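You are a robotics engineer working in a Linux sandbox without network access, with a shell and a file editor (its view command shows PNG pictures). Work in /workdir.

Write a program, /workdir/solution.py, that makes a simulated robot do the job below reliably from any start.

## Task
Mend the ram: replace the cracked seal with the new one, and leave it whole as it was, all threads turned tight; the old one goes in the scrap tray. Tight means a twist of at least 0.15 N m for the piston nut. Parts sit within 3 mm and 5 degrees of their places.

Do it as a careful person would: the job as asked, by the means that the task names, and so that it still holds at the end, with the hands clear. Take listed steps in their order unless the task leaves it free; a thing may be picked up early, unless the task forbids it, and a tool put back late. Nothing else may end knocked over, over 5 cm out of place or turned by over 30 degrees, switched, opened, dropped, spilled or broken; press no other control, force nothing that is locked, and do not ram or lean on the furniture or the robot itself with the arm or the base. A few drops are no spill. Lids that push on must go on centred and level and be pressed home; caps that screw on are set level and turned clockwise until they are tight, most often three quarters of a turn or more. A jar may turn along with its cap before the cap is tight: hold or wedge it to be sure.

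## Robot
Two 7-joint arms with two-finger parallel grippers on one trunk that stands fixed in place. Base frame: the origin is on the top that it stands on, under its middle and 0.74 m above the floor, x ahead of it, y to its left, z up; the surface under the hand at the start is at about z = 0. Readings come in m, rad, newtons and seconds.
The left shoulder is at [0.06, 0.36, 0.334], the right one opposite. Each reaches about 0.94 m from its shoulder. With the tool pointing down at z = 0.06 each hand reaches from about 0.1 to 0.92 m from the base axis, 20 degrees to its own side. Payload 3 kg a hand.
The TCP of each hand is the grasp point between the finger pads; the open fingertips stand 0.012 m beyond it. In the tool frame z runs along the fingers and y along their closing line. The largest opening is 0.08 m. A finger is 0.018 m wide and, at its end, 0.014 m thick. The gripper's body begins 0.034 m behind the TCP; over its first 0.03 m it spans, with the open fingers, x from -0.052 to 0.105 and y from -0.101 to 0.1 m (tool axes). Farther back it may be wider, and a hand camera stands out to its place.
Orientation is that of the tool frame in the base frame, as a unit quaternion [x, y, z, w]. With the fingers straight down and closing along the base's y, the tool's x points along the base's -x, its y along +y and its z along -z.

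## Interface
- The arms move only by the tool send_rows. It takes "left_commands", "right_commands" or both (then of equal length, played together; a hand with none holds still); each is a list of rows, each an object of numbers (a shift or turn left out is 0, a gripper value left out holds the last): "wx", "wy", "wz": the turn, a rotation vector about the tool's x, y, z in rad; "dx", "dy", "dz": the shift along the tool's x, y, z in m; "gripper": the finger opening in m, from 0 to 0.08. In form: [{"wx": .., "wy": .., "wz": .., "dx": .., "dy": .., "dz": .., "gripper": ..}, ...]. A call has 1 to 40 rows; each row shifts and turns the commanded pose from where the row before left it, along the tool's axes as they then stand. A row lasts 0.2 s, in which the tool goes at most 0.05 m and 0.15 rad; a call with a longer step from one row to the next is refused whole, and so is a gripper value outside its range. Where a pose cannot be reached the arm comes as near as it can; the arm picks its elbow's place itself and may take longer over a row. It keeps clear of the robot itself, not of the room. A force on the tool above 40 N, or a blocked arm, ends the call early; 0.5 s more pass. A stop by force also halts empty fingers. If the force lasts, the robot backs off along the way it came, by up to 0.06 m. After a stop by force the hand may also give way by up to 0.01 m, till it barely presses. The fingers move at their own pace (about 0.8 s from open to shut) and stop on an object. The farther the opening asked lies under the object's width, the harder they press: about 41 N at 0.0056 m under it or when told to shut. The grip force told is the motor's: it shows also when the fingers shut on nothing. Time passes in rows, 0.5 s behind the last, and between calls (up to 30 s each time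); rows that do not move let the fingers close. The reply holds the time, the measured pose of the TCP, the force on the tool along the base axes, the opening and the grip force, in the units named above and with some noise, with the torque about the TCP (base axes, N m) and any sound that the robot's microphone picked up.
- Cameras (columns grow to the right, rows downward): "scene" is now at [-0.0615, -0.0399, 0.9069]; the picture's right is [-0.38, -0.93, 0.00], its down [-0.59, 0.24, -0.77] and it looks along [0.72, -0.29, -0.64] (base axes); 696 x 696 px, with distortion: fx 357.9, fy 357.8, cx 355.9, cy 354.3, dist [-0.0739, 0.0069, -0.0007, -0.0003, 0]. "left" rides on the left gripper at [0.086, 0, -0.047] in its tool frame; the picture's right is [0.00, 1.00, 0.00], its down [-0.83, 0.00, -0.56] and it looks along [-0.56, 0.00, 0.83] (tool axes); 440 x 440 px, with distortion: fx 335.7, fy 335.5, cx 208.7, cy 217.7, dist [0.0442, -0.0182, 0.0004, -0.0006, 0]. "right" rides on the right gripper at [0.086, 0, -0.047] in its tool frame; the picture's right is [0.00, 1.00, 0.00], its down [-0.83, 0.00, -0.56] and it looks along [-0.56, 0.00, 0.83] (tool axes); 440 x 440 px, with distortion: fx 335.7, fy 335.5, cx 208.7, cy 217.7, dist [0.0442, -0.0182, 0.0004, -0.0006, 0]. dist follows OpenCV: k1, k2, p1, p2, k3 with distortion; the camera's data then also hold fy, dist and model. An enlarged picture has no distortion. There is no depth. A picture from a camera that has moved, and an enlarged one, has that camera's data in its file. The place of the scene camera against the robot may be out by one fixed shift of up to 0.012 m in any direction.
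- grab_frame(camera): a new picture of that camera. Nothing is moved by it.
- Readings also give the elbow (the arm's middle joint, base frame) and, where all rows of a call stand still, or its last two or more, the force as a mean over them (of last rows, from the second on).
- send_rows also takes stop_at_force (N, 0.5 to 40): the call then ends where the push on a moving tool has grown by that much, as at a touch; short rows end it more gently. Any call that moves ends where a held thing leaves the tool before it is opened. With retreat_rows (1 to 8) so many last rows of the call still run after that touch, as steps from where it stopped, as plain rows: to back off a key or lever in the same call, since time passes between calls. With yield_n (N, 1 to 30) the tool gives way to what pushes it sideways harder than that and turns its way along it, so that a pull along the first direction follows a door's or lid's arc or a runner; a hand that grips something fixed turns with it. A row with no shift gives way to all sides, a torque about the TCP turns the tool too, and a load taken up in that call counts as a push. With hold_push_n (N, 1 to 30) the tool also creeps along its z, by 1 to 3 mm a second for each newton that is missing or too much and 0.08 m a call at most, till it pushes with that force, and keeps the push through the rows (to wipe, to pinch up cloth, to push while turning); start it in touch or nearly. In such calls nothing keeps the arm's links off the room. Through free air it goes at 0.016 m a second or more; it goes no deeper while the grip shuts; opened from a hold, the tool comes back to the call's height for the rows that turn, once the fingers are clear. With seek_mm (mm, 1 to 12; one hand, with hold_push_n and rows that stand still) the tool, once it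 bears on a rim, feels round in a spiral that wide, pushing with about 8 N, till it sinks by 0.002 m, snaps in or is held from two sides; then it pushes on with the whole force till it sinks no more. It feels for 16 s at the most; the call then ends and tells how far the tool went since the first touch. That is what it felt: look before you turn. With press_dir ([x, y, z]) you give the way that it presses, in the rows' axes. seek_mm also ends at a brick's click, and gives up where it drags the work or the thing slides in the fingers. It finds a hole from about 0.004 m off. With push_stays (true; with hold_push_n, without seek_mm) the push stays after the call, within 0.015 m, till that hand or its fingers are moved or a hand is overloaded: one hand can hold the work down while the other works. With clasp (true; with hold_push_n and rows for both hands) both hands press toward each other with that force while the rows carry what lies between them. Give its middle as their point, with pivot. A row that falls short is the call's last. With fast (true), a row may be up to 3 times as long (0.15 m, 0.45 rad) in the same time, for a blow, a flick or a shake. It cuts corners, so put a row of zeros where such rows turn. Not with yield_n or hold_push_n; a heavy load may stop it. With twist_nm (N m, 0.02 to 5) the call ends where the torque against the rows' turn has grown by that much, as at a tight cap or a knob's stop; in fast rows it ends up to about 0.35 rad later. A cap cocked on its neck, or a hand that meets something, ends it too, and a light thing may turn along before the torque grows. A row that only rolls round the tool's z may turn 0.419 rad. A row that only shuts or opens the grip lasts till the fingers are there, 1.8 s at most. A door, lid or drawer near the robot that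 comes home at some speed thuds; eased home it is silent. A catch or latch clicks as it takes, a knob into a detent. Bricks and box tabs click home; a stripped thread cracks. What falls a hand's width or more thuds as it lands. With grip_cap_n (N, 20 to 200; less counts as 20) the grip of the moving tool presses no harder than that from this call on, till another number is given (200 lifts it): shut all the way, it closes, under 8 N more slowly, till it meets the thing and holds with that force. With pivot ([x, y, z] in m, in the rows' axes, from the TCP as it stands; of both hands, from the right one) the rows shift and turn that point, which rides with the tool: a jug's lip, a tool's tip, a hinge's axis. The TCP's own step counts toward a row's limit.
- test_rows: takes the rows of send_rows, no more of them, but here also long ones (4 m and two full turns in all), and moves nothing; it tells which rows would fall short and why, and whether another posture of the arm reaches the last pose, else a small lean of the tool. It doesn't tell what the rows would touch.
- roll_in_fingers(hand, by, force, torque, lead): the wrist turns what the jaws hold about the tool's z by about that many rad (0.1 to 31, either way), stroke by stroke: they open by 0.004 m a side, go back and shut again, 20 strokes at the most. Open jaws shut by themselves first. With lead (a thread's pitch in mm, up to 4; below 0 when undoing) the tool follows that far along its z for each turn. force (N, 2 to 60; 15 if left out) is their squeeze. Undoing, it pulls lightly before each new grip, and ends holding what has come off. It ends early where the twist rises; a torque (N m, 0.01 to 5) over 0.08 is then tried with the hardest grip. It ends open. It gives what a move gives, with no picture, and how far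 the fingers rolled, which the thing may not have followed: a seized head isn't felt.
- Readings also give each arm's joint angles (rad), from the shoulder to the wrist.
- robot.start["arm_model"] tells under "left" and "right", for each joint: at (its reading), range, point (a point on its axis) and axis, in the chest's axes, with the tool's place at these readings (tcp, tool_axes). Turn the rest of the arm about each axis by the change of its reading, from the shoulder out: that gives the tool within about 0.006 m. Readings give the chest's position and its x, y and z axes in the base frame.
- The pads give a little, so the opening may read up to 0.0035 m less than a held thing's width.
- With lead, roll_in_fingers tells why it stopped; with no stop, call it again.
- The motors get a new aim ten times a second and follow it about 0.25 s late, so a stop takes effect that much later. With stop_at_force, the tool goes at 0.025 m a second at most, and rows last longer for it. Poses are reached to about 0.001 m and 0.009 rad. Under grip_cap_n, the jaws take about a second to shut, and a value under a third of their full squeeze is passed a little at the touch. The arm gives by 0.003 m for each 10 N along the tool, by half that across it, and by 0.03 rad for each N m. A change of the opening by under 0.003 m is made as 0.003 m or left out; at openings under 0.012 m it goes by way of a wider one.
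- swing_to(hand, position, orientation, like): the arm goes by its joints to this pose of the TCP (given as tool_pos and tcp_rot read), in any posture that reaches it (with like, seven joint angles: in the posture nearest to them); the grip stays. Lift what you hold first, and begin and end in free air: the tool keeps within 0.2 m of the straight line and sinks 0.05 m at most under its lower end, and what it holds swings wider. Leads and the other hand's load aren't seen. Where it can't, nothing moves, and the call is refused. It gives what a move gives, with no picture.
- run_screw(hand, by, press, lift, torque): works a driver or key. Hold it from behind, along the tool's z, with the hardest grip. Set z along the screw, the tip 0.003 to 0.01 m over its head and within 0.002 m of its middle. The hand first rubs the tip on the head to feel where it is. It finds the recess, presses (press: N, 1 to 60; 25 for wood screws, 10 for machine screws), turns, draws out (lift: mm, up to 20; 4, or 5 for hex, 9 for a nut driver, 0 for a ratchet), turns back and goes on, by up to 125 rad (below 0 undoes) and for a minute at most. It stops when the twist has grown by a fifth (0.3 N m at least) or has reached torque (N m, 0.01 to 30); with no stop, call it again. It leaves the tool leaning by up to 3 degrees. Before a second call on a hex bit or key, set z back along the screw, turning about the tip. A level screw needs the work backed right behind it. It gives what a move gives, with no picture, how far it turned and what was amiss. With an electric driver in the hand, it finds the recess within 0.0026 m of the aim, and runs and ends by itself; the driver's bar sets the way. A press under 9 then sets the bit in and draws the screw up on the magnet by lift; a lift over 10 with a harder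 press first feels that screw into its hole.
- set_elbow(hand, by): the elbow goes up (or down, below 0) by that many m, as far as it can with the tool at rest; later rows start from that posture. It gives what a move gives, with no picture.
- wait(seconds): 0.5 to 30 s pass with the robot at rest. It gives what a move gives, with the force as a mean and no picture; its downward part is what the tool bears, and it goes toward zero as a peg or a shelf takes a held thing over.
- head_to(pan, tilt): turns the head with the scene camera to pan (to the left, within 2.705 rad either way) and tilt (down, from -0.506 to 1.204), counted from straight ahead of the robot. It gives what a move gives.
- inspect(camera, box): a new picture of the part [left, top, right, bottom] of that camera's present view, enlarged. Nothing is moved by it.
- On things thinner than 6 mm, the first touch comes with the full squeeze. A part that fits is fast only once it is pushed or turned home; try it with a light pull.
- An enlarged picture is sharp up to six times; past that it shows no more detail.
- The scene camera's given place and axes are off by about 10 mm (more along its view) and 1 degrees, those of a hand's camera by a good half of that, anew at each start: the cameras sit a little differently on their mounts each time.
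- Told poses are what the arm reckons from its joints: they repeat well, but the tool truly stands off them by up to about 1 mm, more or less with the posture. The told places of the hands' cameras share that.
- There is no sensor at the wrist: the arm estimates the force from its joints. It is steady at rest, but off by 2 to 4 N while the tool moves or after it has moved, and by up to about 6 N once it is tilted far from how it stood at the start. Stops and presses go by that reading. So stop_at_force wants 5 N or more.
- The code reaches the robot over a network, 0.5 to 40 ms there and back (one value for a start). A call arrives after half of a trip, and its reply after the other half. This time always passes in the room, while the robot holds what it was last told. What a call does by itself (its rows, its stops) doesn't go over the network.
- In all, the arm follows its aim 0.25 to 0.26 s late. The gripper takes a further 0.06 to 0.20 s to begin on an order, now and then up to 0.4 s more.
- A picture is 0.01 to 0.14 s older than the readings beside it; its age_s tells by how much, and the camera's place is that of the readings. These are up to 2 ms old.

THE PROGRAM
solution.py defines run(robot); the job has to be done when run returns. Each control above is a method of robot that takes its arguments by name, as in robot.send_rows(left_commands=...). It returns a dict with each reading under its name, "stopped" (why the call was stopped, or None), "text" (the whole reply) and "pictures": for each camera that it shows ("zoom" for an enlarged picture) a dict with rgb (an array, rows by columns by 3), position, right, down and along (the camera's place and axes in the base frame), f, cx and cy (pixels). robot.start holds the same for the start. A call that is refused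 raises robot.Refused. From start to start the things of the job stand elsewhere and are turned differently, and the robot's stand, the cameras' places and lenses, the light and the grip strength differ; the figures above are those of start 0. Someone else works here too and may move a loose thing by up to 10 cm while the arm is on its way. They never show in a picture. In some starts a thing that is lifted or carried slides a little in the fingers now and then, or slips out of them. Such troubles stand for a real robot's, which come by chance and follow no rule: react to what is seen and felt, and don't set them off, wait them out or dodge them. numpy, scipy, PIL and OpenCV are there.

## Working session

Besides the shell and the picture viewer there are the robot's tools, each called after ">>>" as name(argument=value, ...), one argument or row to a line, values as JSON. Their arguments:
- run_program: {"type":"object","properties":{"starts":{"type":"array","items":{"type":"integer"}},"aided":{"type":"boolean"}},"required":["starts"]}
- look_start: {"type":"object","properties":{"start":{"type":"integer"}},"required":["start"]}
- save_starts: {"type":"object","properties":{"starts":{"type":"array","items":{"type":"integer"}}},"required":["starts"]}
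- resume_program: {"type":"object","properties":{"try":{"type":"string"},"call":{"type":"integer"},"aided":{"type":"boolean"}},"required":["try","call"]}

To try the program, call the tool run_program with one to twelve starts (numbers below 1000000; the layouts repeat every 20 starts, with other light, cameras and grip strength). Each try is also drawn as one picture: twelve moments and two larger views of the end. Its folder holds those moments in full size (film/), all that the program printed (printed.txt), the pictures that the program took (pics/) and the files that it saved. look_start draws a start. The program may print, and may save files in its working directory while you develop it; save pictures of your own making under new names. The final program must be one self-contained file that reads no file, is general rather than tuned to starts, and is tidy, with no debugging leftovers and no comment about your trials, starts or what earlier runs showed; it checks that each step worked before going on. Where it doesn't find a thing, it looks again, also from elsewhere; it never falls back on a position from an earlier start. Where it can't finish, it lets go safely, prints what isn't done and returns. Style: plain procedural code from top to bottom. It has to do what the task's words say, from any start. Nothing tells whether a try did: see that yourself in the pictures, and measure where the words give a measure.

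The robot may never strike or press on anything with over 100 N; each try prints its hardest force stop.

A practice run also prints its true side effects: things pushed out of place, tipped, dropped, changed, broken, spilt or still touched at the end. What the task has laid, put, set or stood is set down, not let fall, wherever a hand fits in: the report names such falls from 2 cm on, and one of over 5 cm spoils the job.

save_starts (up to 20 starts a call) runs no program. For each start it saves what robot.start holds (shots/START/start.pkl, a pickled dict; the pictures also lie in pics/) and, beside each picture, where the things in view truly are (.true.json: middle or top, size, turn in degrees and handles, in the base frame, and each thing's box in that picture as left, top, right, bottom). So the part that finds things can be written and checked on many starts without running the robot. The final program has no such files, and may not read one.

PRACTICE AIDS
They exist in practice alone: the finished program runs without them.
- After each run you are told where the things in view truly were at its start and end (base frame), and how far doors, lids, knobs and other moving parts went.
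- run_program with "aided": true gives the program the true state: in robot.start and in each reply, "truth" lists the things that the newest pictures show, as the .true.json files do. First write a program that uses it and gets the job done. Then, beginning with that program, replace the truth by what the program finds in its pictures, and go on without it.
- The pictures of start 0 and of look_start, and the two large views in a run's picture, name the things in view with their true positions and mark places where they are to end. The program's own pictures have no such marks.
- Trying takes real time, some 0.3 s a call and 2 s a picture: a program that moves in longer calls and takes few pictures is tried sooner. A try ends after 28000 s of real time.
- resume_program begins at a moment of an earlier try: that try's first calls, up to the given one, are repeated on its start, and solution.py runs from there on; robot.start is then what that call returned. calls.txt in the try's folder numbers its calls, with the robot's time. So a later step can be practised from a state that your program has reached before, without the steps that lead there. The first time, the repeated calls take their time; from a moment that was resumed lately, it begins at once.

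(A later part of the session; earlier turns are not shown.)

```bash
cd /workdir && cat dev/src/50_find.py
```

```text
# ---------------------------------------------------------------- finding the ram and what stands round it

def ram_outline():
    edges = [oblong(0.075, 0.055, 0.012, 10), rim(0.0049, ROD_TOP, 16)]
    edges += [rim(0.0083, 0.0144, 12, bolt) for bolt in BOLTS]
    edges += [oblong(0.04, 0.0116, 0.038, 5, (0, side)) for side in (-0.0144, 0.0144)]
    edges += [rim(PARTS[name]['outer'], PARTS[name]['seat'] + PARTS[name]['height'], 24)
              for name in ('thick washer', 'buffer ring', 'piston plate') if name in STATE['on rod']]
    return np.concatenate(edges)


def patch(xs, ys, z=0.0):
    return np.array([(x, y, z) for x in xs for y in ys])


def looks_of(name):
    """A thing's outline, its patches of colour (with the share that has to show), and the turn
    after which it looks the same."""
    if name == 'ram':
        return ram_outline(), [('blue', patch((-0.052, -0.025, 0, 0.025, 0.052), (-0.042, 0.042), 0.012), 0.45)], np.pi
    if name == 'tray':
        walls = np.concatenate([oblong(0.066, 0.051, height, 5)[:, 0] for height in (0.002, 0.031)])
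        return oblong(0.0695, 0.0545, 0.032, 12), [('red', walls, 0.45)], np.pi
    if name == 'block':
        outline = [oblong(0.04, 0.04, 0.01, 8), rim(0.015, 0.016, 16), oblong(0.0254, 0.005, 0.01, 6, (0, -0.034))]
        return np.concatenate(outline), [('steel', patch((-0.02, -0.01, 0, 0.01, 0.02), (-0.034,), 0.01), 0.15),
                                         ('wood', patch((-0.02, 0, 0.02), (-0.06, -0.015, 0.01, 0.03), 0.01), 0.55)], 2 * np.pi
    if name == 'leaflet':
        upright = np.zeros(3), turned((np.pi / 2 - SHEET_LEAN, 0, 0))
        outline = [oblong(0.21, SHEET_HEIGHT / 2, 0, 25, (0, SHEET_HEIGHT / 2)), oblong(0.047, 0.036, 0, 5, (0.141, 0.049))]
        across = np.linspace(-0.18, 0.18, 7)
        return placed(np.concatenate(outline), upright), [
            ('wood', patch(across, (-0.02,)), 0.45), ('steel', patch(across, (0.02, 0.1, 0.2, 0.27)) @ upright[1].T, 0.6),
            ('dark', patch((0.108, 0.14, 0.172), (0.025, 0.073)) @ upright[1].T, 0.6)], 2 * np.pi
    return oblong(0.115, 0.03, 0.05, 8), [('orange', patch(np.linspace(-0.09, 0.09, 7), (0,), 0.06), 0.25)], np.pi


def sight(view, name, pose, reach, turn):
    """Finds a thing near a pose; tells how well it matches and its pose."""
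    ram = name == 'ram'
    choices = [(grid_round(pose[0] + UP * rise, reach, 0.002), turned(UP * yaw) @ pose[1])
               for rise in ((-0.01, 0, 0.01) if ram else (0,)) for yaw in np.linspace(-turn, turn, 2 * int(turn / 0.04) + 1)]
    return match([view], looks_of(name), lambda pose: solids_of(name, pose) + stack_solids(pose) * ram, choices, 0.003,
                 (0.01, 0.01, 0.01 * ram, 0.02 * ram, 0.02 * ram, 0.1), bench_solids((name, 'stack') if ram else (name,)))


def bench_spots(view, step):
    spots = grid_round(np.array([0.3, 0, 0]), 0.95, step)
    return spots[in_frame(view, project(view, spots)) & (np.linalg.norm(spots, axis=1) < 1.25)]


def spot(view, name):
    """Finds a thing anywhere in reach in a picture from the head, or None."""
    outline, patches, period = looks_of(name)
    spots, choices = bench_spots(view, 0.008), []
    for colour, _, _ in patches[:2]:
        spots = spots[colour_shares(view, colour, grid_round(UP * 0.02, 0.048, 0.012), spots) > 0.005]
    if name == 'block':
        spots = spots[np.linalg.norm(spots - FIXED['ram'][0], axis=1) < 0.5]
    spots = spots[in_sight(eye_of(view)[0], spots + UP * 0.02, bench_solids((name, 'stack'))) | (name == 'tube')]
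    for axes in turned(UP * np.arange(0, period, 0.07)[:, None]):
        choices.append((spots[(spots - FIXED['ram'][0]) @ axes[:, 1] > 0] if name == 'leaflet' else spots, axes))
    best = 0.55, None
    for pose in best_poses([view], outline, patches, choices, 0.008, 4, 0.03):
        if name == 'tube':
            return pose
        best = best_of([best, sight(view if name == 'leaflet' else close_up(pose[0] + UP * 0.04, 0.15, view), name, pose, 0.02, 0.12)])
        if best[0] > 0.82 and name != 'leaflet':
            break
    return best[1]


def calibrate(views, ram, known):
    """Finds how a camera sits on its mount from its views of the ram, which stands level on the bench.

    known is how far the given pose of the ram may be off. Tells the ram's pose, or None.
    """
    camera, middle = views[0]['camera'], UP * 0.1
    ram = ram[0] * (1, 1, 0), turned(UP * bearing(ram[1][:, 0]))
    sightings = [(view, *sight(view, 'ram', ram, 0.04, 0.05)) for view in views]
    spread = np.array([0.005, 0.005, 0.008, 0.008, 0.008, 0.008, known, known, 0.0004, 5 * known])
    effects, misses = [np.diag(1 / spread)], [np.r_[-MOUNT[camera], np.zeros(4)] / spread]
    for view, quality, pose in sightings:
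        if quality > 0.65:
            eye, axes = eye_of(view)
            seen = pose[0] + pose[1] @ middle
            effect = np.zeros((6, 10))
            effect[:3, :3] = effect[3:, 3:6] = axes
            effect[:3, 3:6], effect[:3, 6:9], effect[5, 9] = np.cross(axes.T, seen - eye).T, -LEVEL, -1
            noise = np.array([0.0005, 0.0005, 0.0004, 0.002, 0.002, 0.001])
            effects.append(effect / noise[:, None])
            misses.append(np.r_[ram[0] + middle - seen, turn_of(ram[1] @ pose[1].T)] / noise)
    if len(effects) - 1 < min(3, len(views)):
        return None
    change = np.linalg.lstsq(np.vstack(effects), np.concatenate(misses), rcond=None)[0]
    MOUNT[camera] = MOUNT[camera] + change[:6]
    return ram[0] + change[6:9] * (1, 1, 0), turned(UP * change[9]) @ ram[1]


# ---------------------------------------------------------------- finding the parts

def part_looks(name):
    part = PARTS[name]
    top, outer, bore = part['height'] / 2, part['outer'], part['bore']
    if name == NUT:
        return np.concatenate([hexagon(top, 5), rim(bore, top, 16), rim(outer, 0.0015 - top, 24)]), [('steel', rim(0.008, top, 12)[:, 0], 0.3)]
    edges = [rim(radius, height, count) for radius, count in ((outer, 40), (bore, 24)) for height in (top - 0.0005, 0.0005 - top)]
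    return np.concatenate(edges), [(part['colour'], rim((outer + bore) / 2, top, 16)[:, 0], 0.3)]


def match_part(views, name, choices, slack, spread, solids, frame=LEVEL):
    if name == NUT:
        choices = [(places, axes @ turned(UP * yaw)) for places, axes in choices for yaw in circle_of(36)[:6]]
    return match(views, part_looks(name), lambda pose: part_solids(name, pose), choices, slack, (*spread, 0.2 * (name == NUT)), solids, frame)


def depth_of(name, axes):
    """How far a part reaches below its middle."""
    return PARTS[name]['outer'] * np.sin(tilt_of(axes)) + PARTS[name]['height'] / 2 * abs(axes[2, 2])


def leanings(tilts, count):
    return [facing(heading(azimuth) * np.sin(tilt) + UP * np.cos(tilt)) for tilt in np.radians(tilts) for azimuth in circle_of(count)]


def find_flat(views, name, middle, reach):
    """Finds a part that lies level at a known height."""
    choices = [(grid_round(middle, reach, 0.001), LEVEL)]
    return match_part(views, name, choices, 0.0015, (0.003, 0.003, 0.0003, 0, 0), bench_solids((name, 'mast')))


def find_lying(views, name, middle, reach):
    """Finds a part round a place: flat on the bench or on something low, or leaning."""
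    step = max(0.0015, 1.2 / pixels_per_metre(views[0], middle), reach / 70)
    half = PARTS[name]['height'] / 2
    spots = grid_round(middle * (1, 1, 0), reach, step)
    spots = spots[colour_shares(views[0], PARTS[name]['colour'], grid_round(UP * 2 * half, PARTS[name]['outer'], 0.005), spots) > 0.05]
    choices = [(spots + UP * (floor + half), LEVEL) for floor in (0, 0.005, 0.011)]
    choices += [(spots + UP * depth_of(name, axes), axes) for axes in leanings((12, 23, 35, 60, 90), 12)]
    quality, pose = match_part(views, name, choices, 1.5 * step, (0.005, 0.005, 0.004, 0.2, 0.2), bench_solids((name, 'mast')))
    if pose is not None and tilt_of(pose[1]) < 0.2 and pose[0][2] < half + 0.004:
        flat = find_flat(views, name, pose[0] * (1, 1, 0) + UP * half, 0.003)
        if flat[0] > quality - 0.08:
            return flat
    return quality, pose


def find_held(view, name, expected):
    """Finds a part between the fingers; it can only have slid along them or turned about their closing line."""
    frame = pose_of(view['camera'])[1]
    places = expected[0] + grid_round(np.zeros(3), 0.009, 0.001)[:, (0, 2, 1)] @ frame.T
    results = []
    for angles, spread, doubt in (((0,), 0.01, 0.0), (np.arange(-4, 5) * 0.12, 0.06, 0.08)):
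        choices = [(places, turned(frame[:, 1] * angle) @ expected[1]) for angle in angles]
        quality, pose = match([view], part_looks(name), lambda pose: part_solids(name, pose), choices, 0.001,
                              (0.002, 0.001, 0.002, 0.005, spread, 0), (), frame)
        results.append((quality - doubt, pose))
    return best_of(results)


def find_on_rod(view, name, ram):
    """Finds a part anywhere on the rod, from its seat up."""
    seat = seated(name, ram)[0]
    places = np.concatenate([grid_round(seat + UP * rise, 0.002, 0.001) for rise in np.arange(0, ROD_TOP + 0.01 - seat[2], 0.002)])
    solids = [round_solid(ram, 0.03, ROD_TOP, 0.006, 0), round_solid(ram, 0.06, HUB_TOP, HUB_RADIUS - 0.001, 0)]
    return match_part([view], name, [(places, LEVEL)], 0.0015, (0.001, 0.001, 0.002, 0.03, 0.03), solids)


def find_rod(view, screens=()):
    """The ram's pose as one near view from a hand has it."""
    ram = ARMS[view['camera']]['ram']
    pose, found, _ = fit([view], ram_outline(), lambda pose: solids_of('ram', pose) + stack_solids(pose), ram,
                         (0.0015, 0.0015, 0, 0, 0, 0.005), 0.003, screens)
    return pose if found > 0.5 and np.linalg.norm(pose[0] - ram[0]) < 0.004 else ram


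def viewpoints(hand, place, distances, leans, outline=None):
    """Poses from which the hand's camera looks at a place, as (cost, pose, joints), easiest first."""
    azimuths = circle_of(24)
    axes = np.concatenate([pointing(azimuths, lean) for lean in np.radians(leans) for _ in distances])
    away = np.tile(np.repeat(distances, len(azimuths)), len(leans))[:, None]
    eyes = place - away * (axes @ (-0.6, 0, 0.8))
    places, solids = eyes - axes @ (0.086, 0, -0.047), bench_solids()
    joints, cost = postures(hand, places, axes, 0.08, solids)
    if outline is not None:
        for k in np.flatnonzero(np.isfinite(cost)):
            cost[k] += 8 * (1 - in_sight(eyes[k], outline, solids).mean())
    return [(cost[k], (places[k], axes[k]), joints[k]) for k in np.argsort(cost) if np.isfinite(cost[k])]


def look_round(hand, choices, count, unlike):
    """Pictures from some of the viewpoints; unlike(pose, pose) tells how much a second one adds."""
    rest(OTHER[hand])
    views, taken, choices = [], [], list(choices)
    for _ in range(count + 4):
        if len(views) == count or not choices:
            break
        worth = [min([unlike(pose, other) for other in taken], default=0.0) - cost
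                 - 0.1 * np.abs(joints - joints_of(hand)).max() for cost, pose, joints in choices]
        _, pose, joints = choices.pop(int(np.argmax(worth)))
        if travel(hand, pose, joints):
            call('wait', seconds=0.5)
            views.append(picture(hand))
            taken.append(pose)
    return views


# ---------------------------------------------------------------- looking over the bench

def overview(pan=-0.3):
    for hand in OTHER:
        rest(hand)
    call('head_to', pan=pan, tilt=1.05)
    return picture('scene')


def find_ram():
    for pan in (-0.3, 0.2, -0.8):
        view = overview(pan)
        learn_wood(view, np.array([0.35, -0.1, 0]))
        ram = spot(view, 'ram')
        ram = ram and calibrate([close_up(ram[0], 0.3, view)], ram, 0.03)
        if ram:
            return ram
    raise Unfinished('the ram is not to be seen')


def map_bench():
    """Finds what stands round the ram, and where the bench is bare."""
    for pan in (-0.3, 0.2, -0.8):
        view = overview(pan)
        if pan == -0.3:
            spots = bench_spots(view, 0.03)
            STATE['bare'] = spots[colour_shares(view, 'wood', grid_round(np.zeros(3), 0.06, 0.01), spots) > 0.9]
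        for name in ('leaflet', 'tray', 'block', 'tube'):
            pose = spot(view, name) if pan == -0.3 or name not in FIXED else None
            if pose is not None:
                FIXED[name] = pose
        if all(name in FIXED for name in ('leaflet', 'tray')):
            return


def calibrate_hand(hand):
    ram = FIXED['ram']
    choices = viewpoints(hand, ram[0] + UP * 0.08, (0.25,), (48, 10))
    views = []
    for count in (4, 3):
        views += look_round(hand, choices[len(views):], count, lambda one, other: 1.5 * np.linalg.norm(turn_of(one[1].T @ other[1])))
        if views:
            learn_wood(views[0], ram[0])
            ARMS[hand]['ram'] = calibrate(views, ram, 0.03)
        if ARMS[hand]['ram']:
            return
    raise Unfinished(f"the {hand} hand's camera does not find the ram")


def survey():
    FIXED['ram'] = find_ram()
    map_bench()
    for hand in OTHER:
        calibrate_hand(hand)
        FIXED['ram'] = ARMS[hand]['ram']
    calibrate([close_up(FIXED['ram'][0], 0.3, overview())], FIXED['ram'], 0.0003)
    map_bench()
    search(NEW_SEAL, FIXED['ram'][0])


def views_of(place, distances, count):
    """Pictures of a place from different sides, by the hand that gets there best."""
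    outline = place + 0.025 * heading(circle_of(12)) + UP * 0.005
    choices = {hand: viewpoints(hand, place, distances, (48, 30, 10), outline) for hand in OTHER}
    for hand in sorted(OTHER, key=lambda hand: choices[hand][0][0] if choices[hand] else np.inf):
        views = look_round(hand, choices[hand], count, lambda one, other: 4 * min(0.7, np.linalg.norm((one[1] - other[1]) @ (-0.6, 0, 0.8))))
        if len(views) == count:
            break
    return views


def look_closely(name, place):
    """Tells whether a part lies at about a place, and notes how."""
    views = views_of(place, (0.18, 0.26), 2)
    quality, pose = find_lying(views, name, place, 0.05) if views else (0.0, None)
    if quality > 0.72:
        LYING[name] = pose
    return quality > 0.72


def nearest_first(spots, place):
    return spots[np.argsort(np.linalg.norm(spots - place, axis=1))]


def search(name, near):
    """Looks for a part all over the bench, from a place outward: with the head, then with the hands."""
    LYING.pop(name, None)
    view, near, sightings = overview(), near * (1, 1, 0), []
    for tile in nearest_first(grid_round(near, 0.8, 0.26), near):
        if np.linalg.norm(STATE['bare'] - tile, axis=1).min() < 0.15:
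            sightings.append(find_lying([close_up(tile, 0.22, view)], name, tile, 0.2))
            if sightings[-1][0] > 0.88:
                break
    for quality, pose in sorted(sightings, key=lambda sighting: -sighting[0])[:3]:
        if quality > 0.55 and look_closely(name, pose[0]):
            return
    for tile in nearest_first(grid_round(near, 0.4, 0.2), near):
        views = views_of(tile, (0.35,), 1)
        quality, pose = find_lying(views, name, tile, 0.2) if views else (0.0, None)
        if quality > 0.6 and look_closely(name, pose[0]):
            return
    raise Unfinished(f'the {name} is not to be found')
```

```bash
cd /workdir && cat dev/src/60_handle.py
```

```text
# ---------------------------------------------------------------- gripping, and setting down

def width_of(name):
    return NUT_FLATS if name == NUT else 2 * PARTS[name]['outer']


def gape_for(name):
    return width_of(name) + 0.014


def fingertips(axes, lean, height):
    """Places of the TCP that put leaning fingers on the z axis, with their lowest edge at a height."""
    aside = 0.009 * min(1.0, lean / LEAN)
    return UP * (height + (0.009 - abs(aside)) * abs(np.sin(lean))) - axes @ (-aside, 0, 0.012)


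def grips(name, pose, leans, higher=0.0, count=24):
    """Tool poses that take a part across its rim, as places and axes."""
    azimuths = circle_of(6) + np.pi / 6 if name == NUT else circle_of(count)
    height = PARTS[name]['bite'] + higher - PARTS[name]['height'] / 2
    places = np.concatenate([fingertips(pointing(azimuths, lean), lean, height) for lean in leans])
    return pose[0] + places @ pose[1].T, pose[1] @ np.concatenate([pointing(azimuths, lean) for lean in leans])


def approaches(hand, places, axes, away, opening, solids, extra=0.0):
    """Those tool poses that a hand can come to in a straight line from some way off, easiest first."""
    away = np.broadcast_to(away, places.shape)
    there, cost = postures(hand, places, axes, opening, solids)
    free = np.flatnonzero(np.isfinite(cost))
    if not len(free):
        return []
    before, more = postures(hand, places[free] + away[free], axes[free], opening, solids, there[free])
    cost = (cost + extra)[free] + 0.5 * more + 0.15 * np.abs(before - joints_of(hand)).max(1)
    return [dict(hand=hand, cost=cost[k], pose=(places[free[k]], axes[free[k]]), away=away[free[k]], there=there[free[k]], before=before[k])
            for k in np.argsort(cost) if np.isfinite(cost[k])]


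def easiest_first(ways):
    return sorted(ways, key=lambda way: way['cost'])


def stand_off(way):
    """Takes the hand to where an approach begins."""
    start = shifted(way['pose'], way['away'])
    return travel(way['hand'], start, way['before']) and within_reach(way['hand'], [pose_of(way['hand']), *line(start, way['pose'], 0.02)])


def first_reached(ways, opening=None):
    """Takes a hand to the start of the first approach that works out, and tells which; None if there is none."""
    for way in ways[:8]:
        hand, loaded = way['hand'], ARMS[way['hand']]['holds']
        rest(OTHER[hand])
        if opening and abs(opening_of(hand) - opening) > 0.002:
            open_to(hand, opening)
        reached = stand_off(way)
        if loaded and not still_holds(hand):
            return None
        if reached:
            return way
    return None


def hold(hand, name, pose):
    """Notes where a part sits in the hand."""
    place, axes = pose_of(hand)
    ARMS[hand]['holds'] = name, ((pose[0] - place) @ axes * (1, 0, 1), axes.T @ pose[1])


def held_pose(hand):
    (place, axes), (offset, turn) = pose_of(hand), ARMS[hand]['holds'][1]
    return place + axes @ offset, axes @ turn


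def carrying(hand, places, axes):
    """Tool poses that bring the held part to some poses."""
    offset, turn = ARMS[hand]['holds'][1]
    return places - axes @ turn.T @ offset, axes @ turn.T


def close_on(hand, name, pose, grip):
    """Goes in to a grip and shuts the fingers; tells whether they have the part."""
    if move(hand, grip, 0.01, stop_at_force=12) or np.linalg.norm(pose_of(hand)[0] - grip[0]) < 0.002:
        settle(hand, grip)
        send(hand, [{'gripper': 0.0}])
        if -0.004 < opening_of(hand) - width_of(name) < 0.0015:
            hold(hand, name, pose)
            return True
        open_to(hand, gape_for(name))
    return False


def lower(hand, height, force):
    """Lowers the held part till it bears with a force; tells how far its middle stays above a height."""
    for _ in range(3):
        before = pose_of(hand)[0][2]
        left = held_pose(hand)[0][2] - height
        free = lift(hand, -left - 0.0003 * force, 0.002, stop_at_force=force)
        left -= before - pose_of(hand)[0][2]
        if free or left < 0.001 or before - pose_of(hand)[0][2] < 0.0007 or not still_holds(hand):
            break
    return left


def set_down(way, floor=0.0):
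    """From the start of an approach, sets the held part down and backs off; tells whether it lies there."""
    hand = way['hand']
    name = ARMS[hand]['holds'][0]
    height = held_pose(hand)[0][2] - pose_of(hand)[0][2] + way['pose'][0][2]
    move(hand, shifted(way['pose'], UP * 0.014), 0.015, stop_at_force=12)
    if not still_holds(hand):
        return False
    lower(hand, height, 6)
    if not still_holds(hand):
        return False
    place = held_pose(hand)[0] * (1, 1, 0) + UP * (floor + PARTS[name]['height'] / 2)
    open_to(hand, width_of(name) + 0.008)
    move(hand, shifted(way['pose'], way['away']), 0.02)
    quality, pose = find_flat([picture(hand)], name, place, 0.012)
    if quality > 0.7:
        LYING[name] = pose
    return quality > 0.7


def pick_ways(name, pose, hands, leans, higher=0.0, count=24):
    places, axes = grips(name, pose, leans, higher, count)
    return easiest_first(way for hand in hands
                         for way in approaches(hand, places, axes, 0.05 * pose[1][:, 2], gape_for(name), bench_solids((name,))))


def parking_ways(hand, then):
    """Ways to set the held part on the bare bench; then names a hand and a lean that are to take it from there."""
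    name, ram, solids = ARMS[hand]['holds'][0], FIXED['ram'][0], bench_solids()
    spots = STATE['bare'][room_for(STATE['bare'][:, None] + UP * 0.005, 0.03, solids) >= ROOMY]
    for place in (ram, LYING.get(NEW_SEAL, FIXED['ram'])[0]):
        spots = spots[np.linalg.norm(spots - place, axis=1) > 0.15]
    spots = nearest_first(spots, ram) + UP * PARTS[name]['height'] / 2
    ways = []
    for first in range(0, min(len(spots), 480), 40):
        batch, turns = spots[first:first + 40], turned(UP * circle_of(12)[:, None])
        extra = 8 * np.linalg.norm(batch - ram, axis=1)
        if then:
            places, axes = grips(name, ORIGIN, then[1:], count=12)
            cost = postures(then[0], (batch[:, None] + places).reshape(-1, 3), np.tile(axes, (len(batch), 1, 1)), gape_for(name), solids)[1]
            extra += np.minimum(cost.reshape(len(batch), -1).min(1), 8)
        places, axes = carrying(hand, np.repeat(batch, len(turns), 0), np.tile(turns, (len(batch), 1, 1)))
        ways = easiest_first(ways + approaches(hand, places, axes, UP * 0.05, gape_for(name), solids, np.repeat(extra, len(turns))))
        if len(ways) > 8 and ways[0]['cost'] < 8 * np.linalg.norm(batch[-1] - ram) + 3:
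            break
    return ways


def park(hand, then=None):
    """Sets the held part down on the bench; tells whether it lies where it was meant to."""
    name = ARMS[hand]['holds'][0]
    way = first_reached(parking_ways(hand, then))
    if way is None and ARMS[hand]['holds']:
        raise Unfinished(f'there is no place to set the {name} down')
    return way is not None and set_down(way)


def lies_flat(name):
    return tilt_of(LYING[name][1]) < 0.03


def pick(name, ways):
    """Picks a part up from the bench after a last look; tells the hand that holds it, or None."""
    way = first_reached(ways, gape_for(name))
    if way is None:
        return None
    hand, known, view = way['hand'], LYING[name], picture(way['hand'])
    if lies_flat(name):
        quality, pose = find_flat([view], name, known[0], 0.012)
    else:
        quality, pose = match_part([view], name, [(grid_round(known[0], 0.005, 0.001), known[1])], 0.0015,
                                   (0.002, 0.002, 0.0007, 0.02, 0.02), bench_solids((name, 'mast')))
    if quality < 0.7:
        search(name, known[0])
        return None
    LYING[name] = pose
    spin = wrapped(bearing(pose[1][:, 0]) - bearing(known[1][:, 0]), np.pi / 3) * (name == NUT)
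    if np.linalg.norm(pose[0] - known[0]) > 0.004 or abs(spin) > 0.2:
        return None
    twist = turned(UP * spin)
    grip = pose[0] + twist @ (way['pose'][0] - known[0]), twist @ way['pose'][1]
    move(hand, shifted(grip, way['away'] / 2), 0.02)
    if close_on(hand, name, (pose[0], twist @ known[1]), grip):
        del LYING[name]
    move(hand, shifted(grip, way['away']), 0.015)
    if still_holds(hand):
        return hand
    recover(name, pose[0])
    return None


def shift(name, then=None):
    """Moves a part from where it lies awkwardly to a free place."""
    ways = pick_ways(name, LYING[name], OTHER, np.radians(np.arange(-24, 61, 12)), 0.001, 48)
    if not ways:
        raise Unfinished(f'the {name} lies where no hand can grip it')
    hand = pick(name, ways)
    if hand and not park(hand, then):
        recover(name, pose_of(hand)[0])


def fetch(name, hand, lean):
    """Picks a part up so that it sits level in a hand that leans so; tells whether it did,
    which it does not where the part has dropped onto the rod."""
    for attempt in range(10):
        if name not in LYING:
            return False
        ways = pick_ways(name, LYING[name], [hand], [lean]) if lies_flat(name) and attempt % 4 < 3 else []
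        if not ways:
            shift(name, (hand, lean))
        elif pick(name, ways):
            return True
    raise Unfinished(f'the {name} could not be picked up')


def recover(name, near):
    """Finds a part that has got away near a place, on the rod or on the bench."""
    ram = FIXED['ram'][0]
    LYING.pop(name, None)
    for hand in OTHER:
        open_to(hand, 0.08)
    if np.linalg.norm((near - ram)[:2]) < 0.1:
        for view in views_of(seated(name, FIXED['ram'])[0], (0.18,), 1):
            if find_on_rod(view, name, ARMS[view['camera']]['ram'])[0] > 0.75:
                STATE['on rod'].append(name)
                return
    search(name, near)
```

```bash
cd /workdir && cat dev/src/70_job.py; cat dev/off.py; cat dev/t7.py
```

```text
# ---------------------------------------------------------------- stripping the piston

def lean_for(name):
    return 0.0 if name == NUT else LEAN


def clearing(name):
    """How far a part has to rise from its seat to be well clear of the rod."""
    return UP * (ROD_TOP + 0.012 - PARTS[name]['seat'])


def rod_ways(name, hand, leans=None):
    places, axes = grips(name, seated(name, ARMS[hand]['ram']), leans or [lean_for(name)])
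    return approaches(hand, places, axes, clearing(name), gape_for(name), bench_solids(('stack',)))


def choose_hands():
    """Gives the nut and the rings each to the hand that gets at them more easily."""
    for names in ([NUT], [NEW_SEAL, *RINGS]):
        costs = {hand: sum(([way['cost'] for way in rod_ways(name, hand)] + [20.0] * 3)[2] for name in names[:2]) for hand in OTHER}
        STATE['hand'].update(dict.fromkeys(names, min(costs, key=costs.get)))


def over_rod(way):
    """The grip of an approach, corrected by a look at the ram from its start."""
    hand = way['hand']
    view = picture(hand)
    ram = find_rod(view)
    return view, ram, shifted(way['pose'], ram[0] - ARMS[hand]['ram'][0])


def draw_off(name):
    """Lifts a loose ring off the rod."""
    way = first_reached(rod_ways(name, STATE['hand'][name]), gape_for(name))
    if way is None:
        raise Unfinished(f'no way to the {name} is free')
    hand = way['hand']
    _, ram, grip = over_rod(way)
    move(hand, shifted(grip, way['away']))
    if close_on(hand, name, seated(name, ram), grip):
        move(hand, shifted(grip, way['away']), 0.01, stop_at_force=15)
        if pose_of(hand)[0][2] < (grip[0] + way['away'])[2] - 0.005:
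            if still_holds(hand):
                move(hand, grip, 0.01, stop_at_force=10)
            open_to(hand, gape_for(name))
    move(hand, shifted(grip, way['away']), 0.02)
    return hand


def unscrew(name):
    """Turns the nut off its thread and lifts it."""
    way = first_reached(rod_ways(name, STATE['hand'][name]), gape_for(name))
    if way is None:
        raise Unfinished('no way to the nut is free')
    hand = way['hand']
    view, ram, grip = over_rod(way)
    quality, nut = find_on_rod(view, name, ram)
    twist = turned(UP * wrapped(bearing(nut[1][:, 0]) - bearing(ram[1][:, 0]), np.pi / 3)) if quality > 0.7 else LEVEL
    rise = np.clip(nut[0][2] - seated(name, ram)[0][2], 0, THREAD_TURNS * PITCH) if quality > 0.7 else 0.0
    grip = grip[0] + UP * rise * (rise > 0.002), twist @ grip[1]
    top = shifted(way['pose'], way['away'])[0][2]
    move(hand, shifted(grip, UP * (top - grip[0][2])))
    if close_on(hand, name, seated(name, ram), grip):
        for _ in range(6):
            reply = call('roll_in_fingers', hand=hand, by=-25.0, force=30, torque=1.0, lead=-1000 * PITCH)
            if opening_of(hand) < NUT_FLATS + 0.004 and STATE['readings'][hand + '_grasp_force'] > 8:
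                send(hand, [{'gripper': 0.0}])
                break
        else:
            open_to(hand, gape_for(name))
    lift(hand, top - pose_of(hand)[0][2], 0.005, stop_at_force=15)
    return hand


def holding_ways(hand):
    """Ways to hold the piston body down by its flange, coming in from the side."""
    ways = []
    for lean, height in ((np.radians(70), 0.05), (np.radians(76), 0.053)):
        axes = pointing(circle_of(24), lean)
        ways += approaches(hand, ARMS[hand]['ram'][0] + fingertips(axes, lean, height), axes,
                           UP * 0.015 - 0.07 * heading(circle_of(24)), 0.07, bench_solids(('stack',)))
    return ways


def pulling_pairs():
    """Pairs of a way to hold the body and a way to grip the old seal that leave each other room."""
    pairs = []
    for holder in OTHER:
        pulls = rod_ways(OLD_SEAL, OTHER[holder], [LEAN, np.radians(58)])
        for holding in holding_ways(holder) if pulls else []:
            facing_it = [pull for pull in pulls if pull['pose'][1][:, 1] @ holding['pose'][1][:, 1] < -0.8]
            for pull in facing_it:
                place, axes = pull['pose']
                body = hand_boxes(holding['pose']) + finger_boxes(holding['pose'], 0.05)
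                hands = hand_room(place + np.linspace(0, 1, 6)[:, None] * pull['away'], np.tile(axes, (6, 1, 1)), gape_for(OLD_SEAL), body)
                arms = min(arm_room(pull['hand'], np.array([pull['there'], pull['before']]), (), holding[key]).min() for key in ('there', 'before'))
                cost = holding['cost'] + pull['cost'] + 3 * tightness(3 * hands.min() - 0.009) + tightness(arms)
                pairs += [dict(cost=cost, holding=holding, pull=pull)] * bool(np.isfinite(cost))
    return easiest_first(pairs)


def pull_off(name):
    """Draws the tight seal off the piston body while the other hand holds that down."""
    for pair in pulling_pairs()[:6]:
        holding, way = pair['holding'], pair['pull']
        holder, hand = holding['hand'], way['hand']
        open_to(hand, gape_for(name))
        if first_reached([holding], 0.07) and stand_off(way):
            break
    else:
        raise Unfinished('the hands cannot both get at the piston')
    _, ram, grip = over_rod(way)
    move(hand, shifted(grip, way['away']))
    if move(holder, holding['pose'], 0.01, stop_at_force=12):
        settle(holder, holding['pose'])
        send(holder, [{'gripper': 0.0}])
        if abs(opening_of(holder) - 0.048) < 0.004 and close_on(hand, name, seated(name, ram), grip):
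            lift(hand, HUB_TOP + 0.008 - PARTS[name]['seat'], 0.003)
            if still_holds(hand) and held_pose(hand)[0][2] < HUB_TOP:
                open_to(hand, gape_for(name))
    move(hand, shifted(grip, way['away']), 0.015)
    open_to(holder, 0.07)
    move(holder, shifted(holding['pose'], holding['away']), 0.02)
    rest(holder)
    return hand


def strip(name):
    """Takes the topmost part off the rod and lays it on the bench."""
    for _ in range(6):
        hand = (unscrew if name == NUT else pull_off if name == OLD_SEAL else draw_off)(name)
        STATE['on rod'].remove(name)
        if not (still_holds(hand) and park(hand, tray_grip() if name == OLD_SEAL else None)):
            recover(name, pose_of(hand)[0])
        for _ in range(3):
            if name in LYING and np.linalg.norm(LYING[name][0] - FIXED['ram'][0]) < 0.13:
                shift(name)
        if name in LYING:
            return
    raise Unfinished(f'the {name} does not come off')


# ---------------------------------------------------------------- the scrap tray

def tray_places():
    """Places for the old seal in the tray, and what it costs to let go a little above the floor."""
    tray = FIXED['tray']
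    places = np.concatenate([patch((-0.025, 0, 0.025), (-0.012, 0, 0.012), rise) for rise in (0, 0.008)])
    return tray[0] + places @ tray[1].T + UP * (TRAY_FLOOR + PARTS[OLD_SEAL]['height'] / 2), 250 * places[:, 2]


def tray_grip():
    """The hand and the lean with which the old seal is best set into the tray."""
    if 'tray' not in FIXED:
        raise Unfinished('the scrap tray is not to be seen')
    costs, (spots, extra) = {}, tray_places()
    for hand, lean in itertools.product(OTHER, np.radians((0, 16, 32))):
        places, axes = grips(OLD_SEAL, (np.zeros(3), FIXED['tray'][1]), [lean])
        cost = postures(hand, (spots[:, None] + places).reshape(-1, 3), np.tile(axes, (len(spots), 1, 1)),
                        width_of(OLD_SEAL) + 0.008, bench_solids((OLD_SEAL,)))[1]
        costs[hand, lean] = np.minimum(np.sort(cost + np.repeat(extra, len(places)))[:4], 20).sum()
    return min(costs, key=costs.get)


def in_tray():
    return OLD_SEAL in LYING and (np.abs((LYING[OLD_SEAL][0] - FIXED['tray'][0]) @ FIXED['tray'][1]) < (0.05, 0.035, 0.02)).all()


def over_tray(hand):
    """Brings the held seal over the tray, as a last look finds that; tells the way down, or None."""
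    for _ in range(4):
        (spots, extra), turns = tray_places(), FIXED['tray'][1] @ turned(UP * circle_of(24)[:, None])
        places, axes = carrying(hand, np.repeat(spots, len(turns), 0), np.tile(turns, (len(spots), 1, 1)))
        way = first_reached(approaches(hand, places, axes, UP * 0.09, width_of(OLD_SEAL) + 0.008, bench_solids(), np.repeat(extra, len(turns))))
        if way is None:
            return None
        view, known = picture(hand), FIXED['tray']
        view['screens'] += part_solids(OLD_SEAL, held_pose(hand))
        quality, tray = sight(view, 'tray', known, 0.03, 0.15)
        if quality < 0.6:
            map_bench()
            continue
        FIXED['tray'] = tray
        if np.linalg.norm(tray[0] - known[0]) + 0.05 * np.linalg.norm(turn_of(tray[1].T @ known[1])) < 0.004:
            return way
    return None


def scrap_old_seal():
    for _ in range(5):
        hand, lean = tray_grip()
        if not fetch(OLD_SEAL, hand, lean):
            strip(OLD_SEAL)
            continue
        way = over_tray(hand)
        if not (set_down(way, TRAY_FLOOR) if way else still_holds(hand) and park(hand)):
            recover(OLD_SEAL, pose_of(hand)[0])
        if in_tray():
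            return
    raise Unfinished('the cracked seal is not in the scrap tray')


# ---------------------------------------------------------------- building it up again

def line_up(hand, name, seat):
    """Brings the held part level and right over the rod, by sight; tells whether it is."""
    for _ in range(4):
        view = picture(hand)
        quality, pose = find_held(view, name, held_pose(hand))
        if quality < 0.6 or tilt_of(pose[1]) > 0.2:
            return False
        place, axes = pose_of(hand)
        ARMS[hand]['holds'] = name, ((pose[0] - place) @ axes, axes.T @ pose[1])
        rod = find_rod(view, part_solids(name, pose))[0]
        goal = carrying(hand, rod + UP * (ROD_TOP + 0.008 + PARTS[name]['height'] / 2), facing(pose[1][:, 2]).T @ pose[1])
        settle(hand, goal, 0.0002)
        if not still_holds(hand):
            return False
        if np.linalg.norm((goal[0] - place)[:2]) < 0.0015:
            return True
    return False


def thread_on(hand, name, height, force):
    """Lowers the held part over the rod till its middle is at a height; tells whether it got there."""
    place, axes = pose_of(hand)
    for mouth in (ROD_TOP, HUB_TOP):
        above = held_pose(hand)[0][2] - PARTS[name]['height'] / 2 - mouth - 0.005
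        if above > 0.01 and PARTS[name]['bore'] > HUB_RADIUS:
            lift(hand, -above, 0.01, stop_at_force=10)
            if not still_holds(hand):
                return False
            settle(hand, (place + UP * (pose_of(hand)[0][2] - place[2]), axes), 0.0002)
    for _ in range(3):
        left = lower(hand, height, force)
        if left < 0.0012 or not still_holds(hand):
            break
        send(hand, [{}] * 3, hold_push_n=min(force, 30), seek_mm=3, press_dir=(-UP @ pose_of(hand)[1]).tolist())
        if not still_holds(hand):
            break
    return still_holds(hand) and left < 0.0025


def screw_tight(hand):
    """Runs the nut down from the start of its thread; tells whether it is tight on the washer."""
    home = pose_of(hand)[0][2] - held_pose(hand)[0][2] + seated(NUT, FIXED['ram'])[0][2]
    ARMS[hand]['holds'] = None
    for _ in range(8):
        reply = call('roll_in_fingers', hand=hand, by=20.0, force=20, torque=0.35, lead=1000 * PITCH)
        if 'twist' in reply['text'] and reply['fingers rolled'] < 0.15:
            return abs(pose_of(hand)[0][2] - home) < 0.002
        if pose_of(hand)[0][2] < home - 0.003:
            break
    return False


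def put_on(name):
    """Brings the held part to its seat and lets go; tells whether all went well."""
    hand, ram = STATE['hand'][name], ARMS[STATE['hand'][name]]['ram']
    seat = seated(name, ram)[0] + UP * THREAD_TURNS * PITCH * (name == NUT)
    turns = ram[1] @ turned(UP * (circle_of(6) + 2 * np.pi * THREAD_TURNS if name == NUT else circle_of(24))[:, None])
    away = clearing(name) + seated(name, ram)[0] - seat
    way = first_reached(approaches(hand, *carrying(hand, seat, turns), away, gape_for(name), bench_solids(('stack',))))
    if way is None or not line_up(hand, name, seat):
        return False
    top = pose_of(hand)
    done = thread_on(hand, name, seat[2], 30 if name == NEW_SEAL else 8)
    if done and name == NUT:
        done = screw_tight(hand)
    elif done or not still_holds(hand):
        open_to(hand, gape_for(name))
    lift(hand, top[0][2] + 0.01 - pose_of(hand)[0][2], 0.015)
    return done


def is_seated(name, view):
    ram = ARMS[view['camera']]['ram']
    quality, pose = find_on_rod(view, name, ram)
    return quality > 0.7 and np.linalg.norm(pose[0] - seated(name, ram)[0]) < 0.004


def mount(name):
    """Takes a part from the bench to its seat."""
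    hand = STATE['hand'][name]
    for _ in range(6):
        if fetch(name, hand, lean_for(name)):
            if put_on(name) and is_seated(name, picture(hand)):
                STATE['on rod'].append(name)
                return
            if not (still_holds(hand) and park(hand)):
                recover(name, pose_of(hand)[0])
        if name in STATE['on rod']:
            strip(name)
    raise Unfinished(f'the {name} does not go onto its seat')


def let_go():
    for hand in OTHER:
        try:
            if still_holds(hand):
                park(hand)
            open_to(hand, 0.08)
            rest(hand)
        except (Unfinished, STATE['robot'].Refused):
            print(f'The {hand} hand stays where it is.')


def run(robot):
    STATE.update({'robot': robot, 'readings': robot.start, 'on rod': [NUT, *RINGS, OLD_SEAL], 'hand': {}})
    MOUNT.update({camera: np.zeros(6) for camera in ('scene', *OTHER)})
    for hand in OTHER:
        load_arm(hand, robot.start)
    try:
        survey()
        choose_hands()
        for name in [NUT, *RINGS, OLD_SEAL]:
            strip(name)
        scrap_old_seal()
        for name in [NEW_SEAL, *RINGS[::-1], NUT]:
            mount(name)
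        print('The ram is whole again, with the new seal; the cracked one lies in the scrap tray.')
    except (Unfinished, robot.Refused) as reason:
        print(f'Not done: {reason}.')
    let_go()
"""offline helpers: load the sources, build a world from the truth"""
import glob,json,pickle,time,sys
for f in sorted(glob.glob('/workdir/dev/src/*.py')): exec(compile(open(f).read(),f,'exec'))
np.set_printoptions(precision=3,suppress=True,linewidth=220)
def world(i):
    st=pickle.load(open(f'/workdir/shots/{i}/start.pkl','rb'))
    for h in OTHER: load_arm(h,st)
    d={}
    for c in ('scene','left','right'):
        for t in json.load(open(f'/workdir/shots/{i}/pics/000_{c}.true.json'))['things']: d[t['name']]=t
    FIXED.clear(); LYING.clear(); STATE['on rod']=[NUT]+RINGS+[OLD_SEAL]
    P=lambda t:(np.array(t.get('centre',t.get('top')))*[1,1,0],turned(UP*np.radians(t['yaw'])))
    FIXED['ram']=P(d['piston nut']); FIXED['tray']=P(d['ram scrap']); c,R=P(d['leaflet']); FIXED['leaflet']=(c-R@[0,0.0965,0],R)
    if 'seal block' in d: FIXED['block']=P(d['seal block'])
    LYING[NEW_SEAL]=(np.array(d['new seal']['centre']),LEVEL)
    return d

def shot(f,mount=False):
    """loads a saved picture as a view"""
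    D=pickle.load(open(f,'rb')); STATE['readings']=D['r']
    if mount:
        MOUNT.update(D['MOUNT']); WOOD.update(D['WOOD']); FIXED.clear(); FIXED.update(D['FIXED']); LYING.clear(); LYING.update(D['LYING']); ARMS.update(D['ARMS']); STATE.update(D['STATE'])
    v=view_of(D['cam'],D['pic']); v['rgb']=np.array(D['pic']['rgb']); v['truth']=D['truth']; v['file']=f; return v
def truth(i):
    d={}
    for f in sorted(glob.glob(f'/workdir/ds/{i}/s*.pkl')):
        for t in pickle.load(open(f,'rb'))['truth']: d[t['name']]=t
    return d
def TP(t,z=0): return np.array(t.get('centre',t.get('top')))*[1,1,z],turned(UP*np.radians(t['yaw']))
def draw(v,items,scale=2,box=None):
    im=cv2.resize(v['rgb'],None,fx=scale,fy=scale,interpolation=cv2.INTER_CUBIC)
    for k,it in enumerate(items):
        pts=it[:,0] if it.ndim==3 else it
        for p in project(v,pts): cv2.circle(im,tuple(int(round(x*16)) for x in (p+0.5)*scale-0.5),16,[(0,255,0),(255,0,255),(0,255,255),(255,255,0),(255,0,0)][k%5],-1,cv2.LINE_AA,4)
    if box is not None:
        c=((project(v,box[0])+0.5)*scale).astype(int); h=int(box[1]*pixels_per_metre(v,box[0])*scale)
        im=cv2.copyMakeBorder(im,h,h,h,h,cv2.BORDER_CONSTANT); c=np.clip(c,0,len(im)-2*h); im=im[c[1]:c[1]+2*h,c[0]:c[0]+2*h]
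    return im
def sheet(ims,cols,size,out='/workdir/v/a.png'):
    rows=(len(ims)+cols-1)//cols; M=np.zeros((rows*size,cols*size,3),np.uint8)
    for k,im in enumerate(ims): M[k//cols*size:(k//cols+1)*size,k%cols*size:(k%cols+1)*size]=cv2.resize(im,(size,size),interpolation=cv2.INTER_AREA if len(im)>size else cv2.INTER_CUBIC)
    cv2.imwrite(out,M[...,::-1])
def fresh():
    for c in ('scene','left','right'): MOUNT[c]=np.zeros(6)

def setup(i):
    world(i); LYING.clear(); M,F,W,P=pickle.load(open(f'/workdir/dev/cal{i}.pkl','rb')); MOUNT.update(M); FIXED.update(F); WOOD.update(W)
    v=shot(sorted(glob.glob(f'/workdir/ds/{i}/s*.pkl'))[0])
    for h in OTHER: ARMS[h]['ram']=P[h]
    spots=bench_spots(v,0.03); STATE['bare']=spots[colour_shares(v,'wood',grid_round(np.zeros(3),0.06,0.01),spots)>0.9]
    LYING[NEW_SEAL]=pickle.load(open(f'/workdir/dev/seal{i}.pkl','rb')); STATE['hand']={}
    return v
def deg(w): return '%s %.1f az%.0f l%.0f'%(w['hand'][0],w['cost'],np.degrees(bearing(w['pose'][1][:,0])),np.degrees(np.arccos(-w['pose'][1][2,2])))
exec(open('/workdir/dev/off.py').read())
def close_up(place,radius,view):
    return Z if in_frame(Z,project(Z,place+0.08*heading(circle_of(8)))).all() else view
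def err(p,tp,per): return None if p is None else (np.round((p[0]-tp[0])[:2]*1000,1).tolist(),round(float(np.degrees(wrapped(bearing(p[1][:,0])-bearing(tp[1][:,0]),per))),1))
ims=[]
_s=sight; Q=[]
def sight(v,n,*a):
    r=_s(v,n,*a); Q.append(n[0]+f'{r[0]:.2f}'[1:]); return r
for i in range(20):
    world(i); FIXED.clear(); LYING.clear(); fresh(); T=truth(i); t0=time.time()
    V=[shot(f) for f in sorted(glob.glob(f'ds/{i}/s*.pkl'))]; v,Z=V[:2]; learn_wood(v,np.array([0.35,-0.1,0]))
    tp=TP(T['piston nut']); p=spot(v,'ram'); e0=err(p,tp,np.pi); p=calibrate([Z],p,0.03); e1=err(p,tp,np.pi); FIXED['ram']=p
    learn_wood(V[2],p[0]); learn_wood(V[7],p[0]); P={h:calibrate(vs,p,0.03) for h,vs in (('right',V[2:6]),('left',V[7:11]))}
    FIXED['ram']=calibrate([Z],P['right'],0.0003)
    c,R=TP(T['leaflet']); TT={'leaflet':((c-R@[0,0.0965,0],R),2*np.pi),'tray':(TP(T['scrap tray']),np.pi),'block':(TP(T['seal block']),2*np.pi)}
    out=[]
    for n in ('leaflet','tray','block','tube'):
        q=spot(v,n)
        if q is not None: FIXED[n]=q
        out.append(err(q,*TT[n]) if n in TT else (q and np.round(q[0][:2],2).tolist()))
    print(i,e0,e1,[err(x,tp,np.pi) for x in P.values()],'|',*out,round(time.time()-t0),*Q); Q.clear()
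    ims.append(draw(v,[placed(looks_of(n)[0],q) for n,q in FIXED.items()],2,(FIXED['ram'][0],0.55)))
    pickle.dump((MOUNT,FIXED,WOOD,P),open(f'dev/cal{i}.pkl','wb'))
sheet(ims,5,400)
```

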